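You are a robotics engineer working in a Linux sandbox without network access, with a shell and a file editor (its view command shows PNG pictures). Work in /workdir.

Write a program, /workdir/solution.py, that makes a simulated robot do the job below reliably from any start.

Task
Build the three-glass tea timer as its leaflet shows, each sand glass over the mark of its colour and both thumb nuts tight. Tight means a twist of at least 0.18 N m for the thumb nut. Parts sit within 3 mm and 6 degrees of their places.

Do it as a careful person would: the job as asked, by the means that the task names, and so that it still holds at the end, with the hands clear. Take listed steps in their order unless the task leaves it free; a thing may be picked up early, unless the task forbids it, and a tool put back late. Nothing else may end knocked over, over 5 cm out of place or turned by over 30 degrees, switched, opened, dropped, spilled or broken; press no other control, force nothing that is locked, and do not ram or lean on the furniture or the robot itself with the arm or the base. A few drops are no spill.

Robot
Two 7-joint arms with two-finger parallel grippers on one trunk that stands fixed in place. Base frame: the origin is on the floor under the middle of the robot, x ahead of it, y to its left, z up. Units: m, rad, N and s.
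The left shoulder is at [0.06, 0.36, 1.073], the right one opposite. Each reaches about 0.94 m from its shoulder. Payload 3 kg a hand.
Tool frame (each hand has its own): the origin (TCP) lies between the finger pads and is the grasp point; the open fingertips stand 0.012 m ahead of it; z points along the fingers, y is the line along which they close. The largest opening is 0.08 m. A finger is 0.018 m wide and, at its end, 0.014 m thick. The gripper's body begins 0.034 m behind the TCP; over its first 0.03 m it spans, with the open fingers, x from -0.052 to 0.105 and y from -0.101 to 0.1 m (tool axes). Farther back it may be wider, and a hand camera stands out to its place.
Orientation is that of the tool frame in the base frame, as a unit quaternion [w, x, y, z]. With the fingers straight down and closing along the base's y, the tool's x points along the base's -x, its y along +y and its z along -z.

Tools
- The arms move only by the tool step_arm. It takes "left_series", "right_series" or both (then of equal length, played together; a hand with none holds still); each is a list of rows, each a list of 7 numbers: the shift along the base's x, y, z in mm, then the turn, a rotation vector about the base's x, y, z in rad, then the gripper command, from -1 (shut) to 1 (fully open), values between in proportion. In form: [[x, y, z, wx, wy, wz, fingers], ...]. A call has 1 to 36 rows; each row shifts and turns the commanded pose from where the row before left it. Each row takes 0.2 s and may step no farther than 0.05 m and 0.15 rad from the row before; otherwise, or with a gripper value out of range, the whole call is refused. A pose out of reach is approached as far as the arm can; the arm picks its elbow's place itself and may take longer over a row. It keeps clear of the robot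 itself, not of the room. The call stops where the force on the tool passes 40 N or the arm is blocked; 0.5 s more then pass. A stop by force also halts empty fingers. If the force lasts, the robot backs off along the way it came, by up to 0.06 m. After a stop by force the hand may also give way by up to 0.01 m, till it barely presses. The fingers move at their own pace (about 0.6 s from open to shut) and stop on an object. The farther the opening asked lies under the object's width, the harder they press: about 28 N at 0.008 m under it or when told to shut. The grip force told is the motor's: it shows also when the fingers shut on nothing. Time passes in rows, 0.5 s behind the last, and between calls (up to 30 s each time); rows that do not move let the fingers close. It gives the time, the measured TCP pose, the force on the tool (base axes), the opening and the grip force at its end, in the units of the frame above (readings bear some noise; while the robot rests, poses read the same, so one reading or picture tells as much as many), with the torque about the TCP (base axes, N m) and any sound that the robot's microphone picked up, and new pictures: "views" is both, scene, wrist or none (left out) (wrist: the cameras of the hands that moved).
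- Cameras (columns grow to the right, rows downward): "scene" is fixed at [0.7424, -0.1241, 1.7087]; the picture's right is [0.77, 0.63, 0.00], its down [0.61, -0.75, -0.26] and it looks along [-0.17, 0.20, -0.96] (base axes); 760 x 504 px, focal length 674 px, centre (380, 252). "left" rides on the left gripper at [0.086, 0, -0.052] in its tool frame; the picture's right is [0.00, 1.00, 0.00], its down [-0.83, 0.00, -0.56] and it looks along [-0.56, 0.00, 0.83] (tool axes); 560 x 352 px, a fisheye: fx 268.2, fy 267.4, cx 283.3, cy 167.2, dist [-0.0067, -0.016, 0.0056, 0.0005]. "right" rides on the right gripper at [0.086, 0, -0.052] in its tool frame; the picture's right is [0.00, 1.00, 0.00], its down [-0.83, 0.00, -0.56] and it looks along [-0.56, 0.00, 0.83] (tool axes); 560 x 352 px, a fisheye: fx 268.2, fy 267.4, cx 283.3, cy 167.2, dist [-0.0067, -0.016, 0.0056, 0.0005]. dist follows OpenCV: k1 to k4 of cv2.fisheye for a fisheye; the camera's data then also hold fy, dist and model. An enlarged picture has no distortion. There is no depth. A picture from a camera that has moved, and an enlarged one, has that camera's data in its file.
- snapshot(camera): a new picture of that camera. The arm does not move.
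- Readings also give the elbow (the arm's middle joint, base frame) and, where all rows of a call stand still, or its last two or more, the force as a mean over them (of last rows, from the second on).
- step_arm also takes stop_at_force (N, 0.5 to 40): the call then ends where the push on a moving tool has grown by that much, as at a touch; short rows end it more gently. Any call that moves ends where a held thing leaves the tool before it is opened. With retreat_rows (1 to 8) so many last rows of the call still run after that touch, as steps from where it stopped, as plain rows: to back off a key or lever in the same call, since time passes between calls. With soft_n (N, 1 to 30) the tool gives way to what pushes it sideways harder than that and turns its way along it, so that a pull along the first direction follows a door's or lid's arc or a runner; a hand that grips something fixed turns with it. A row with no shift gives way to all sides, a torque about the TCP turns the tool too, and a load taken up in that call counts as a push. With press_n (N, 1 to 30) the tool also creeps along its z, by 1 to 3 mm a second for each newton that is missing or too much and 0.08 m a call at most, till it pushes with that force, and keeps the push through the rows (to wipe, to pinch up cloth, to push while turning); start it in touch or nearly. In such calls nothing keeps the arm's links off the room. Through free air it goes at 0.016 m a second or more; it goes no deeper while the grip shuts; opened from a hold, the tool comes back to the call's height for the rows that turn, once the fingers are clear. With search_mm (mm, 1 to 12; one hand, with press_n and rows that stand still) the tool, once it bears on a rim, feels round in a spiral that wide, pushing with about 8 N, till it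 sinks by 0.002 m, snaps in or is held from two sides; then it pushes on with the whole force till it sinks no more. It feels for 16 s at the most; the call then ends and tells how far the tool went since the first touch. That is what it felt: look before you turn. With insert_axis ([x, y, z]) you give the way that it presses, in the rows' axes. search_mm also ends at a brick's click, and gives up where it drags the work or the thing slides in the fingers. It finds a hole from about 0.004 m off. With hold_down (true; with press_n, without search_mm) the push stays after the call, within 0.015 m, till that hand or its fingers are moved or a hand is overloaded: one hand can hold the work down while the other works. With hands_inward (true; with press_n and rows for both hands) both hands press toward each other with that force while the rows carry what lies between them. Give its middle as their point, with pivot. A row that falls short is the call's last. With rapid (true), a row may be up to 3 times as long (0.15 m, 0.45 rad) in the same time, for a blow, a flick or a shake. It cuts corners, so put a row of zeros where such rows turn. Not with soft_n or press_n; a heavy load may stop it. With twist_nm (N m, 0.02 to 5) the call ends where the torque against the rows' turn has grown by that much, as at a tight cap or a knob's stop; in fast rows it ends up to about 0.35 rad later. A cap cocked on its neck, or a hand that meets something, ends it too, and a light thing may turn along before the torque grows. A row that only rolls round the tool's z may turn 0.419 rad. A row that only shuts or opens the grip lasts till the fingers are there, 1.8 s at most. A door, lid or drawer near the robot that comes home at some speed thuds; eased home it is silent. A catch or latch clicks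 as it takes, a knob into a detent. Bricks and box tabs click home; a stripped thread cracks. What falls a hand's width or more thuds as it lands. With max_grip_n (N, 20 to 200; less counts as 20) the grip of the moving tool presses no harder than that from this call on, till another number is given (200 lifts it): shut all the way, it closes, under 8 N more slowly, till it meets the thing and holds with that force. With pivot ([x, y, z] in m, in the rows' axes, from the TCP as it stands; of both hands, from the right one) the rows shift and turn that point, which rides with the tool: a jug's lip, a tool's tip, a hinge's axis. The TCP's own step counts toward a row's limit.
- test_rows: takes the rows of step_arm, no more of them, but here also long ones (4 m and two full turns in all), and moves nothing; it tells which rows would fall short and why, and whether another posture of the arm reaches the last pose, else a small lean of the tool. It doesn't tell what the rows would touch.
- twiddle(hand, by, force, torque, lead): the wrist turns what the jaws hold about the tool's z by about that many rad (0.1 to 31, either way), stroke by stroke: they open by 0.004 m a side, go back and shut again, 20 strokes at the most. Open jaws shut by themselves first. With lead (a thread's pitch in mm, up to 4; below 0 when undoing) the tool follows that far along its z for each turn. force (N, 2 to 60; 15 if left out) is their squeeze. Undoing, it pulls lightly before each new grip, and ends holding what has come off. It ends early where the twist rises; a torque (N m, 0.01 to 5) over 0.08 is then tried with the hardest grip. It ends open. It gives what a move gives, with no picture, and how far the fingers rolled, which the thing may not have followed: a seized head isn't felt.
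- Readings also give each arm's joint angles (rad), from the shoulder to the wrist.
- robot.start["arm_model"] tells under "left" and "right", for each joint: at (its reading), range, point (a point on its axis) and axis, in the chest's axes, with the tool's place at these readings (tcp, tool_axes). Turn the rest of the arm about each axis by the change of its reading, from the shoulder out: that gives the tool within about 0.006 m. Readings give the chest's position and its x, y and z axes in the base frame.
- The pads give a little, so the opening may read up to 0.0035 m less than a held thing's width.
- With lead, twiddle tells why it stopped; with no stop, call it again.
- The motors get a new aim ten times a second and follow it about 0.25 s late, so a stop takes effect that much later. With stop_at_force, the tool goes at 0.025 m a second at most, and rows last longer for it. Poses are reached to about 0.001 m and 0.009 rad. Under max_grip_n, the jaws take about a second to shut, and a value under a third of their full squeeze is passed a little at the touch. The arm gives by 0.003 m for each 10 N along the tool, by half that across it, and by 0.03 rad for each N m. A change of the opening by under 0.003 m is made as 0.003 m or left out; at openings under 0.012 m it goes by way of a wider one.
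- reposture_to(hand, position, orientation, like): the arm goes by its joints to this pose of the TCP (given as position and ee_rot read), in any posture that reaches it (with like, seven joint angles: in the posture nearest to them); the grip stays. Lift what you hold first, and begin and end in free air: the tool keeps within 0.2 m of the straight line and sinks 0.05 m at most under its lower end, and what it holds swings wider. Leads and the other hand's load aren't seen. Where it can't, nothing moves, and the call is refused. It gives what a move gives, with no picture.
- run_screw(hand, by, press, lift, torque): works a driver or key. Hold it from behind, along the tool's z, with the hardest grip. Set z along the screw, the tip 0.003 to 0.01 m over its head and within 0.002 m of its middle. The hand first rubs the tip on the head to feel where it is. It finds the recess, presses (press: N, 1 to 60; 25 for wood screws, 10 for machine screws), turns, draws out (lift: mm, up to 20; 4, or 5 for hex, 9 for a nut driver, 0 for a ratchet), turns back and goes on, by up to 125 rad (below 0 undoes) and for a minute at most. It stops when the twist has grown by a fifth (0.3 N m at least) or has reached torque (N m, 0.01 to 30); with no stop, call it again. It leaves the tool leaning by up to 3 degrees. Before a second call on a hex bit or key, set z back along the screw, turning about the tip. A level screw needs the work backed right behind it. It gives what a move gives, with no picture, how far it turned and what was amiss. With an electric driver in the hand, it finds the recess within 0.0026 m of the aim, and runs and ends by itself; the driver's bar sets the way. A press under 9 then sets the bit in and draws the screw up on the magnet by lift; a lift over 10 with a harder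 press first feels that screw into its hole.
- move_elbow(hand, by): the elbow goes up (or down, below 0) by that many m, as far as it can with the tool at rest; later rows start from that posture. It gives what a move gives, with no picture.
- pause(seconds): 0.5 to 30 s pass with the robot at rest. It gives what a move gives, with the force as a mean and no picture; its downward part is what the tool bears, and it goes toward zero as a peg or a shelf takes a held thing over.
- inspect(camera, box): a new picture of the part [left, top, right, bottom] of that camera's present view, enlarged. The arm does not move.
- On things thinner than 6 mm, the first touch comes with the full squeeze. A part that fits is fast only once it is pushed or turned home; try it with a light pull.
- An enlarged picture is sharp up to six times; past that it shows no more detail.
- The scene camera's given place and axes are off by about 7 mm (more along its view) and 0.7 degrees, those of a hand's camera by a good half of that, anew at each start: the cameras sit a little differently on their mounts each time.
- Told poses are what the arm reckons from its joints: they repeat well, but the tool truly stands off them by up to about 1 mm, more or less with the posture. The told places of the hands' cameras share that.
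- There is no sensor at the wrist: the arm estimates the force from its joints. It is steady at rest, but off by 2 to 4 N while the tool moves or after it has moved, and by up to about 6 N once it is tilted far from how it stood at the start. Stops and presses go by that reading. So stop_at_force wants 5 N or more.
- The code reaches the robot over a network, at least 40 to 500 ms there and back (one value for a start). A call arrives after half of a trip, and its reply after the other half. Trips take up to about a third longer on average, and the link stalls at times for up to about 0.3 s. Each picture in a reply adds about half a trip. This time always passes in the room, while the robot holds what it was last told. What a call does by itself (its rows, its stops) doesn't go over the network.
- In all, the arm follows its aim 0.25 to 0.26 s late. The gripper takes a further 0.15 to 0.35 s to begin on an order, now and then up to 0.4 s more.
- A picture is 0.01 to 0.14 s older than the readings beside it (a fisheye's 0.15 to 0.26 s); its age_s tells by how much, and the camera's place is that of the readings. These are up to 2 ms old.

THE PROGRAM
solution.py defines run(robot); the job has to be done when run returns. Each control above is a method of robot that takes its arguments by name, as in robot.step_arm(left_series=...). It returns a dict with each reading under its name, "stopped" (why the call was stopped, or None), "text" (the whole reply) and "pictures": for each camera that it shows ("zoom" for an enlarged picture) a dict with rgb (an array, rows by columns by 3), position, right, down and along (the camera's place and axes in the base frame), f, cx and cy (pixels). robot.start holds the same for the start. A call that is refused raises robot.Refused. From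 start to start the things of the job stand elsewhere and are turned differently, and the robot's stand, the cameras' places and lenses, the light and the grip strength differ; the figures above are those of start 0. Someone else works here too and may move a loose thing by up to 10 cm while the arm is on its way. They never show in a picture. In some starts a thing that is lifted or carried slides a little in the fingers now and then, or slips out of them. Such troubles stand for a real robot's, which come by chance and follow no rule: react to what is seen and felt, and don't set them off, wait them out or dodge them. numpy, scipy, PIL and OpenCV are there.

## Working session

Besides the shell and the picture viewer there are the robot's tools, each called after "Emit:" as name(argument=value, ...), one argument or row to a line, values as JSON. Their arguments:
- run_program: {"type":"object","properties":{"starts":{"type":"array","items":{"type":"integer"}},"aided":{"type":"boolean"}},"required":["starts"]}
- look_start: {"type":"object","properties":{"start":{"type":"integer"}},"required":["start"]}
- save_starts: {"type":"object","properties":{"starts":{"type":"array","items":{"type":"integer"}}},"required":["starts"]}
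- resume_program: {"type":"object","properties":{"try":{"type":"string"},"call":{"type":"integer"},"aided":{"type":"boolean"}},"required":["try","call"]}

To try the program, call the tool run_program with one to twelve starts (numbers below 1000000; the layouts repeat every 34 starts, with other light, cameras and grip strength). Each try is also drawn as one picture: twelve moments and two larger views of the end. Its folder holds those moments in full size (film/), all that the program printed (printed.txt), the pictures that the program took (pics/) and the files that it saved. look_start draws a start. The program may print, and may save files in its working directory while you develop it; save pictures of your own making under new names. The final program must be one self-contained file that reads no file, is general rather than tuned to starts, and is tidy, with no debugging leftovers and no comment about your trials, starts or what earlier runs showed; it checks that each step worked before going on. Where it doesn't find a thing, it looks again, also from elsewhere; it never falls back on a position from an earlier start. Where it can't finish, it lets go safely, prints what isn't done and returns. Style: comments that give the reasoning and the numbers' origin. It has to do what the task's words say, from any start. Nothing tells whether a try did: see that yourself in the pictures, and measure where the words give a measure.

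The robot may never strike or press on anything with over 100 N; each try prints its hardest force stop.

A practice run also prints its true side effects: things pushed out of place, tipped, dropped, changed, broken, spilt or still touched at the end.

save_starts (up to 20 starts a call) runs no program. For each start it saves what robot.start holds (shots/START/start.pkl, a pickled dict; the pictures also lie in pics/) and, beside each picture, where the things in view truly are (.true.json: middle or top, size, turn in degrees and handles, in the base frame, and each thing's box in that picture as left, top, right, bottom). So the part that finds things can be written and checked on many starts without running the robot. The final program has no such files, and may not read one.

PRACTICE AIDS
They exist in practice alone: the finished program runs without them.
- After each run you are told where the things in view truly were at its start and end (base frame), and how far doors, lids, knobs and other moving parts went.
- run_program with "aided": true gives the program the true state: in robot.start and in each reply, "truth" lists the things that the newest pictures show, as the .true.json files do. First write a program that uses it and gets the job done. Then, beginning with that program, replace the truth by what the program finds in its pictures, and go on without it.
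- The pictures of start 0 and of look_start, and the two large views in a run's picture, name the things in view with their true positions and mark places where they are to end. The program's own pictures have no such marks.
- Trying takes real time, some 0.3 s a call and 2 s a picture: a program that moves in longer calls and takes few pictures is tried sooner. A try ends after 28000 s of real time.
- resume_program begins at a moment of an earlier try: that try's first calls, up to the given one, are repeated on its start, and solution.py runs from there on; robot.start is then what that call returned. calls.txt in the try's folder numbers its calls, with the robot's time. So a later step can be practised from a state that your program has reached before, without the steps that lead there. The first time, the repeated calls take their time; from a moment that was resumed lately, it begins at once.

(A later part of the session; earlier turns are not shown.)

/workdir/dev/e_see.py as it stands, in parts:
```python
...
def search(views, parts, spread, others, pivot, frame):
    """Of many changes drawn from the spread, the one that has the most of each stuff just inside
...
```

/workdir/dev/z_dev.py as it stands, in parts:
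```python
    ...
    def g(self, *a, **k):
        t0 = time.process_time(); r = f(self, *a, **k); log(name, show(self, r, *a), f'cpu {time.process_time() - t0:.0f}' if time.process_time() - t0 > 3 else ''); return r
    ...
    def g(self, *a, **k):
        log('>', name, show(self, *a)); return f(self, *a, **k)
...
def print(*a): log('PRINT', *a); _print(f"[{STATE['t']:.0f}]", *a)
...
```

```bash
cd /workdir; for s in 0 34 102 170; do echo "== $s"; grep "turned_along .* of" runs/021_start$s/log.txt | sed 's/.*turned \([0-9]*\) .*rel \([-0-9.]*\) .*byaw \([-0-9.]*\).*/\1:\2(\3)/' | tr '\n' ' '; echo; grep " G " runs/021_start$s/log.txt | python3 -c "
import sys,re
for l in sys.stdin:
    m=re.search(r'G (.*) hand (\S+) F0 (\S+) F (\S+) T.*Fl \[.*, (\S+)\] z (\S+) g (\S+) rel (\S+) .*byaw (\S+)',l)
    if m: g=m.groups(); print(f'{g[0]} h{g[1]} r{g[7][:-2]} {g[2]}/{g[3]}'+(f' P{g[4]} z{g[5][3:]} b{g[8][:-2]}' if g[0]!='A' else ''),end=' | ')
"; echo; done; for s in 0 4 9 70 1; do echo "== 019 $s"; grep "turned_along .* of\|start_nut (" runs/019_start$s/log.txt | sed 's/.*start_nut.*/\n/; s/.*turned_along \([-0-9.]*\) of \([0-9]*\).*turned \([0-9]*\) .*rel \([-0-9.]*\).0 .*F \(.*\) .*/\3+\2:r\4 a\1 F\5 |/' | tr '\n' ' ' | sed 's/cpu [0-9]*//g'; echo; done
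```

```text
== 0
270:-19.0(-89.0) 540:71.0(-89.0) 810:162.0(-90.0) 1080:-108.0(-90.0) 1350:-17.0(-90.0) 1620:74.0(-91.0) 1890:-136.0(-91.0) 2100:-134.0(-92.0) 
zero h64 r-134 -1.00/0.00 P2.3 z651 b-92 | again h64 r-134 0.00/0.00 P2.2 z651 b-92 | A h46 r-152 0.00/0.00 | A h28 r-170 -0.10/-0.10 | A h10 r172 0.10/0.20 | A h-8 r154 0.20/0.10 | A h-11 r151 0.20/0.20 | A h-14 r148 0.20/0.20 | A h-17 r145 0.20/0.20 | A h-20 r142 0.20/0.10 | A h-23 r139 0.20/0.10 | A h-26 r136 0.10/0.20 | A h-29 r134 -0.20/-0.20 | A h-32 r132 -0.10/0.00 | A h-35 r129 -0.29/-0.30 | A h-38 r126 -0.40/-0.40 | A h-41 r123 -0.50/-0.40 | A h-44 r120 -0.80/-0.50 | A h-47 r117 -0.79/-0.40 | A h-50 r114 -0.49/-0.40 | A h-53 r111 -0.89/-0.29 | A h-56 r108 -0.90/-0.80 | A h-59 r106 -1.09/-0.39 | A h-62 r103 -1.19/-0.79 | A h-65 r100 -1.19/-0.90 | A h-68 r97 -1.40/-0.79 | A h-71 r94 -1.40/-1.00 | A h-74 r91 -1.30/-0.79 | B h-99 r79 -1.79/-0.99 P2.2 z648 b-94 | B h-124 r77 -1.61/-1.21 P2.0 z649 b-94 | loosened h-94 r96 1.52/0.71 P3.4 z649 b-91 | P15 pressed h64 r95 -0.30/-0.40 P15.9 z66 b-91 | P15 h39 r93 -1.69/-1.40 P13.7 z641 b-94 | P15 h14 r72 -2.20/-1.61 P13.9 z64 b-95 | P15 h-11 r51 -2.71/-2.41 P10.6 z639 b-95 | P15 h-36 r46 -2.91/-2.51 P12.4 z64 b-95 | loosened h94 r48 0.91/-0.30 P0.7 z642 b-91 | P23 pressed h64 r48 0.00/0.00 P23.6 z643 b-92 | P23 h39 r48 -1.50/-0.80 P20.7 z639 b-96 | P23 h29 r47 0.49/0.49 P1.7 z642 b-96 | P23 h4 r45 -1.70/-0.90 P2.0 z64 b-98 | P23 h-21 r45 0.80/1.10 P1.3 z643 b-104 | 
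== 34
270:-9.0(-91.0) 540:81.0(-91.0) 810:171.0(-91.0) 1080:-98.0(-92.0) 1350:-6.0(-93.0) 1620:84.0(-94.0) 1890:-125.0(-94.0) 2100:-124.0(-95.0) 
zero h63 r-124 0.11/0.00 P-0.6 z652 b-95 | again h63 r-124 0.00/0.10 P-0.7 z652 b-95 | A h45 r-142 0.21/0.10 | A h27 r-160 0.10/0.10 | A h9 r-178 0.32/0.41 | A h-9 r164 0.31/0.31 | A h-12 r163 0.03/0.30 | A h-15 r159 0.41/0.41 | A h-18 r156 0.02/0.22 | A h-21 r153 0.32/0.12 | A h-24 r150 0.10/0.10 | A h-27 r147 -0.27/-0.08 | A h-30 r144 -0.38/-0.21 | A h-33 r140 -0.37/-0.17 | A h-36 r138 -0.48/-0.29 | A h-39 r135 -0.20/-0.31 | A h-42 r132 -0.49/-0.50 | A h-45 r129 -0.90/-0.51 | A h-48 r127 -0.70/-0.81 | A h-51 r124 -0.90/-0.91 | A h-54 r120 -1.11/-0.92 | A h-57 r118 -1.00/-0.70 | A h-60 r113 -1.01/-0.67 | A h-63 r112 -1.08/-0.89 | A h-66 r109 -1.30/-0.81 | A h-69 r106 -1.66/-0.89 | A h-72 r103 -1.30/-0.91 | A h-75 r100 -1.29/-0.90 | B h-100 r74 -1.70/-0.99 P0.9 z649 b-95 | B h-125 r55 -2.02/-1.24 P-0.3 z648 b-95 | loosened h-95 r75 2.15/1.12 P-0.2 z649 b-93 | P15 pressed h63 r75 0.21/-0.11 P14.6 z656 b-93 | P15 h38 r65 -1.78/-1.07 P9.4 z637 b-96 | P15 h13 r47 -2.29/-1.38 P8.7 z636 b-96 | P15 h-12 r35 -2.01/-1.49 P9.2 z638 b-96 | P15 h-37 r32 -2.46/-1.58 P10.4 z638 b-96 | loosened h93 r38 1.81/0.93 P2.1 z64 b-93 | P23 pressed h63 r39 0.27/0.06 P23.6 z637 b-93 | P23 h62 r39 0.49/0.48 P2.6 z639 b-94 | P23 h37 r35 -1.87/-0.16 P1.0 z639 b-96 | P23 h12 r33 -0.99/-0.36 P1.8 z638 b-96 | P23 h-13 r31 -2.17/-1.14 P2.3 z637 b-97 | loosened h93 r34 1.98/0.52 P-0.2 z648 b-93 | P30 pressed h63 r35 0.11/1.42 P0.5 z639 b-94 | P30 h38 r32 -1.73/-0.57 P1.8 z64 b-96 | P30 h13 r31 -1.54/-0.51 P1.5 z637 b-97 | P30 h13 r31 0.02/-0.08 P-0.7 z64 b-97 | P30 h-12 r29 -3.11/-2.08 P-0.4 z637 b-99 | loosened h93 r39 2.86/1.40 P-2.7 z649 b-93 | fast h-57 r25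 -1.03/-0.91 P-0.5 z645 b-102 | loosened h-27 r25 -1.03/-0.92 P0.2 z653 b-102 | 
== 102
270:-18.0(-88.0) 540:72.0(-89.0) 810:163.0(-89.0) 1080:-107.0(-89.0) 1350:-18.0(-88.0) 1620:71.0(-88.0) 1890:-138.0(-88.0) 2100:-138.0(-88.0) 
zero h63 r-138 0.78/0.00 P-0.4 z655 b-88 | again h63 r-138 0.00/0.10 P-0.6 z655 b-88 | A h45 r-157 0.10/0.00 | A h27 r-174 0.20/0.30 | A h9 r168 0.08/0.18 | A h-9 r150 0.30/0.20 | A h-12 r147 0.20/0.10 | A h-15 r144 0.20/0.10 | A h-18 r141 0.40/0.20 | A h-21 r138 0.19/0.19 | A h-24 r135 0.21/0.30 | A h-27 r133 -0.49/-0.39 | A h-30 r130 -0.40/-0.20 | A h-33 r127 -0.49/-0.39 | A h-36 r124 -0.49/-0.29 | A h-39 r121 -0.80/-0.20 | A h-42 r118 -0.60/-0.50 | A h-45 r115 -0.70/-0.39 | A h-48 r112 -0.88/-0.48 | A h-51 r109 -1.02/-0.41 | A h-54 r106 -1.01/-0.89 | A h-57 r103 -1.29/-0.80 | A h-60 r101 -1.00/-0.61 | A h-63 r98 -1.11/-1.01 | A h-66 r97 -1.40/-0.81 | A h-69 r95 -1.31/-0.92 | A h-72 r95 -1.13/-0.61 | A h-75 r93 -1.31/-0.73 | B h-100 r73 -1.89/-0.60 P0.7 z655 b-89 | B h-125 r67 -0.89/-0.20 P-1.0 z655 b-89 | loosened h-95 r89 1.10/0.60 P-0.1 z652 b-86 | P15 pressed h63 r89 0.21/-0.19 P13.5 z673 b-86 | P15 h38 r87 -1.68/-1.37 P9.5 z642 b-89 | P15 h13 r67 -2.76/-1.37 P9.7 z642 b-89 | P15 h-12 r56 -2.79/-1.67 P8.3 z642 b-90 | P15 h-37 r55 -2.03/-1.57 P9.3 z641 b-90 | loosened h93 r66 2.85/2.03 P2.3 z642 b-85 | P23 pressed h64 r67 0.51/-0.18 P24.9 z642 b-86 | P23 h63 r68 -0.07/0.54 P-0.8 z642 b-87 | P23 h38 r63 -1.76/-0.57 P-0.6 z643 b-90 | P23 h13 r61 -1.64/-1.25 P-0.5 z644 b-90 | P23 h-12 r58 -2.32/-1.28 P-0.8 z643 b-92 | loosened h93 r69 0.10/-0.19 P-0.5 z648 b-86 | P30 pressed h63 r69 -0.20/0.00 P29.7 z642 b-87 | P30 h57 r69 0.09/-0.00 P2.7 z642 b-87 | P30 h32 r62 -2.17/-1.08 P-0.1 z645 b-91 | P30 h7 r60 -2.24/-1.78 P1.3 z642 b-92 | P30 h-18 r60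 -0.70/-0.60 P2.4 z641 b-94 | 
== 170
270:-18.0(-86.0) 540:72.0(-86.0) 810:164.0(-87.0) 1080:-106.0(-87.0) 1350:-17.0(-87.0) 1620:73.0(-87.0) 1890:-137.0(-87.0) 2100:-137.0(-87.0) 
zero h64 r-137 -0.44/0.00 P-0.5 z647 b-87 | again h64 r-137 0.00/-0.01 P-0.5 z647 b-87 | A h46 r-155 0.09/-0.01 | A h28 r-173 0.00/-0.11 | A h10 r169 -0.11/-0.10 | A h-8 r151 0.00/-0.11 | A h-11 r148 -0.11/-0.11 | A h-14 r145 -0.01/-0.01 | A h-17 r142 -0.01/-0.11 | A h-20 r139 -0.10/-0.10 | A h-23 r136 -0.11/0.00 | A h-26 r133 -0.10/-0.10 | A h-29 r130 -0.11/-0.09 | A h-32 r128 -0.40/-0.60 | A h-35 r125 -0.80/-0.50 | A h-38 r122 -0.70/-0.60 | A h-41 r119 -0.90/-0.70 | A h-44 r116 -1.19/-0.99 | A h-47 r113 -0.99/-0.90 | A h-50 r110 -1.10/-0.89 | A h-53 r107 -1.29/-1.09 | A h-56 r104 -1.28/-0.98 | A h-59 r101 -1.50/-0.99 | A h-62 r98 -1.18/-1.19 | A h-65 r95 -1.59/-0.69 | A h-68 r92 -1.39/-0.98 | A h-71 r89 -1.51/-1.22 | A h-74 r86 -2.21/-1.28 | B h-99 r61 -2.29/-1.19 P0.9 z647 b-88 | B h-124 r44 -2.68/-1.67 P-1.1 z647 b-89 | loosened h-94 r70 1.41/0.49 P-1.7 z653 b-86 | P15 pressed h64 r69 0.19/-0.01 P14.4 z661 b-86 | P15 h39 r59 -2.37/-1.67 P12.8 z649 b-89 | P15 h14 r42 -2.86/-2.19 P12.3 z64 b-90 | P15 h-11 r19 -3.72/-2.93 P8.5 z637 b-90 | P15 h-36 r5 -2.84/-2.56 P8.0 z638 b-90 | loosened h94 r32 2.63/1.60 P1.7 z638 b-85 | P23 pressed h64 r32 -0.19/-0.39 P23.4 z647 b-86 | P23 h39 r22 -2.39/-1.88 P21.4 z636 b-90 | P23 h14 r-1 -1.97/-1.78 P19.3 z634 b-90 | P23 h-11 r-14 -3.51/-2.60 P20.5 z636 b-90 | P23 h-36 r-17 -2.90/-2.71 P19.8 z636 b-90 | loosened h94 r-6 2.16/0.86 P-1.0 z653 b-85 | P30 pressed h64 r-4 -0.37/0.61 P0.0 z638 b-87 | P30 h39 r-7 -2.82/-1.64 P-0.3 z639 b-90 | P30 h14 r-11 -2.43/-1.95 P-2.0 z636 b-91 | P30 h-11 r-13 -4.03/-2.83 P-0.5 z636 b-93 | P30 h-35 r-15 -1.45/-1.15 P-0.9 z64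 b-97 | 
== 019 0
  270+270:r-28 a0.7 F4.2 | 539+270:r61 a-0.4 F1.8 | 810+270:r152 a-0.4 F3.6 | 1080+270:r-119 a-0.3 F1.6 | 1350+270:r-29 a-0.4 F4.7 | 1621+180:r151 a-0.3 F1.8 | 1801+120:r31 a0.5 F4.0 | 1920+80:r-49 a-0.5 F4.0 | 2001+53:r-103 a-0.4 F4.4 | 2054+40:r-143 a-0.2 F1.9 | 2094+40:r177 a-0.4 F2.4 | 2135+40:r137 a-0.0 F1.4 | 2175+40:r110 a7.7 F1.7 | 2207+8:r109 a6.1 F2.7 | 2207+25:r100 a8.4 F22.1 | 2207+8:r101 a1.0 F1.7 |   270+270:r-169 a1.3 F4.9 | 539+270:r-79 a0.1 F4.2 | 809+270:r12 a-0.3 F1.4 | 1079+270:r102 a0.2 F4.8 | 1349+270:r-169 a0.2 F2.4 | 1619+180:r11 a0.5 F1.7 | 1799+120:r-110 a-1.2 F1.0 | 1920+80:r170 a0.3 F1.2 | 2000+53:r118 a-0.1 F1.5 | 2053+40:r77 a-0.0 F1.3 | 2093+40:r38 a-0.1 F1.4 | 2133+40:r-3 a-0.1 F2.0 | 2174+40:r-33 a7.5 F2.6 | 2206+8:r-32 a1.2 F2.2 | 2206+25:r-43 a0.2 F24.1 | 2206+25:r-43 a-0.0 F17.6 | 2206+25:r-44 a7.8 F17.4 | 2206+8:r-45 a2.7 F2.0 | 
== 019 4
  270+270:r28 a-1.1 F3.0 | 541+270:r119 a0.5 F0.1 | 811+270:r-150 a0.2 F0.1 | 1080+270:r-58 a2.1 F0.3 | 1348+270:r33 a0.2 F1.2 | 1618+181:r-148 a-0.1 F-1.4 | 1799+120:r92 a0.4 F-1.8 | 1919+80:r11 a-0.4 F-4.8 | 2000+53:r-42 a0.1 F-3.2 | 2053+40:r-82 a0.4 F-0.2 | 2093+40:r-122 a0.0 F-0.5 | 2133+40:r-161 a-0.1 F0.8 | 2173+40:r172 a6.8 F0.2 | 2206+7:r172 a4.9 F0.1 | 2206+25:r158 a5.7 F24.6 | 2206+6:r158 a0.8 F0.1 |   270+270:r170 a-0.1 F1.0 | 540+270:r-100 a-0.3 F0.1 | 810+270:r-10 a-0.0 F1.4 | 1080+270:r80 a0.1 F0.7 | 1350+270:r170 a0.4 F-0.4 | 1620+180:r-10 a0.0 F1.4 | 1800+120:r-129 a0.2 F-3.2 | 1920+80:r150 a-0.2 F-1.9 | 2000+53:r97 a0.1 F-4.2 | 2053+40:r57 a-0.0 F-2.0 | 2093+40:r17 a-0.4 F-2.5 | 2134+40:r-23 a0.0 F-1.1 | 2173+40:r-44 a5.8 F-3.0 | 2208+40:r-49 a32.0 F-2.5 | 2216+32:r-49 a2.8 F-2.2 | 2216+25:r-59 a4.5 F18.6 | 
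== 019 9
  270+270:r-55 a-2.0 F0.0 | 542+270:r35 a0.1 F-1.1 | 812+270:r126 a0.9 F0.8 | 1081+270:r-143 a-0.1 F0.4 | 1351+270:r-51 a0.8 F-0.1 | 1620+180:r129 a-0.1 F0.5 | 1800+120:r10 a0.0 F-1.4 | 1920+80:r-69 a0.1 F-0.1 | 2000+53:r-123 a1.2 F0.2 | 2052+36:r-159 a-0.4 F0.1 | 2088+24:r178 a0.2 F-0.5 | 2112+20:r157 a0.1 F-0.5 | 2132+20:r139 a0.1 F0.0 | 2152+20:r119 a-0.0 F-1.9 | 2172+20:r99 a0.3 F-1.2 | 2192+20:r81 a2.3 F0.7 | 2209+20:r80 a17.5 F3.0 | 2212+18:r81 a3.1 F2.5 | 2212+20:r78 a0.2 F20.9 | 2212+20:r75 a0.1 F22.5 | 2212+20:r75 a0.0 F22.8 | 2212+20:r74 a13.7 F14.3 | 2212+14:r75 a2.6 F2.0 | 2212+15:r74 a0.6 F21.8 | 2212+15:r74 a4.7 F20.5 | 2212+5:r73 a0.3 F0.0 |   270+270:r-37 a1.3 F0.5 | 539+270:r53 a0.1 F-0.6 | 809+270:r143 a0.1 F0.4 | 1078+270:r-127 a-0.2 F-0.5 | 1349+270:r-37 a0.1 F-0.5 | 1619+180:r143 a0.2 F-1.5 | 1799+120:r24 a1.0 F-0.1 | 1918+81:r-56 a-0.3 F0.1 | 1999+54:r-110 a0.0 F-2.1 | 2053+40:r-151 a0.0 F-0.9 | 2093+40:r169 a0.5 F-0.7 | 2132+40:r129 a-0.3 F0.5 | 2173+40:r109 a15.1 F-0.2 | 2197+15:r124 a15.0 F0.7 | 2197+25:r105 a-0.3 F21.5 | 2197+25:r91 a0.1 F19.5 | 2197+25:r87 a16.5 F18.9 | 2197+16:r88 a0.6 F1.5 | 
== 019 70
  270+270:r135 a1.0 F-1.8 | 539+270:r-135 a-0.1 F0.0 | 809+270:r-44 a0.9 F3.1 | 1078+270:r46 a0.9 F-0.6 | 1347+270:r139 a1.0 F1.1 | 1616+181:r-42 a0.1 F2.0 | 1797+121:r-163 a0.3 F-1.6 | 1918+81:r116 a0.4 F-0.8 | 1998+54:r63 a0.3 F-1.6 | 2052+36:r27 a-0.1 F1.7 | 2088+24:r3 a-0.3 F0.4 | 2112+16:r-13 a-0.1 F-0.7 | 2128+15:r-28 a0.3 F-1.3 | 2143+15:r-43 a-0.2 F0.9 | 2158+15:r-58 a0.1 F-1.2 | 2173+15:r-73 a0.0 F-0.1 | 2188+15:r-79 a-0.0 F-1.3 | 2203+15:r-80 a9.5 F-1.3 | 2209+9:r-80 a0.4 F-1.0 | 2209+15:r-87 a-0.1 F23.4 | 2209+15:r-94 a0.0 F22.4 | 2209+15:r-101 a2.5 F23.4 | 2209+15:r-104 a1.5 F23.9 |   270+270:r-97 a-1.0 F3.6 | 541+270:r-10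 a-2.2 F1.9 | 813+270:r79 a-0.9 F2.4 | 1084+270:r170 a-0.5 F4.1 | 1354+269:r-99 a-0.2 F2.4 | 1623+179:r81 a-1.2 F1.2 | 1803+119:r-38 a1.0 F0.0 | 1921+80:r-118 a-0.9 F2.2 | 2002+53:r-170 a0.1 F1.1 | 2054+40:r150 a0.7 F3.7 | 2094+40:r110 a0.1 F3.7 | 2134+40:r70 a-0.8 F3.3 | 2174+40:r44 a1.2 F1.3 | 2213+40:r44 a34.4 F1.5 | 2219+34:r44 a0.8 F2.0 | 2219+25:r36 a7.2 F22.6 | 2219+7:r36 a-0.4 F2.1 | 
== 019 1
  270+270:r-12 a2.2 F2.1 | 538+270:r77 a-0.1 F-0.6 | 808+270:r168 a-0.4 F-0.3 | 1078+270:r-102 a0.3 F1.9 | 1348+270:r-11 a0.5 F-0.5 | 1618+181:r169 a-0.0 F1.0 | 1798+121:r47 a-0.5 F-0.8 | 1919+80:r-33 a0.1 F-0.1 | 1999+54:r-85 a0.3 F-0.6 | 2053+40:r-125 a-0.3 F2.1 | 2093+40:r-165 a0.0 F2.3 | 2133+40:r155 a0.2 F2.8 | 2173+40:r123 a8.2 F1.8 | 2205+8:r129 a6.5 F1.9 | 2205+25:r114 a-0.1 F23.6 | 2205+25:r109 a-0.0 F20.6 | 2205+25:r108 a3.0 F19.2 | 2205+25:r108 a-0.1 F19.5 | 2205+25:r108 a17.9 F20.6 | 2205+18:r108 a0.7 F0.1 | 
```

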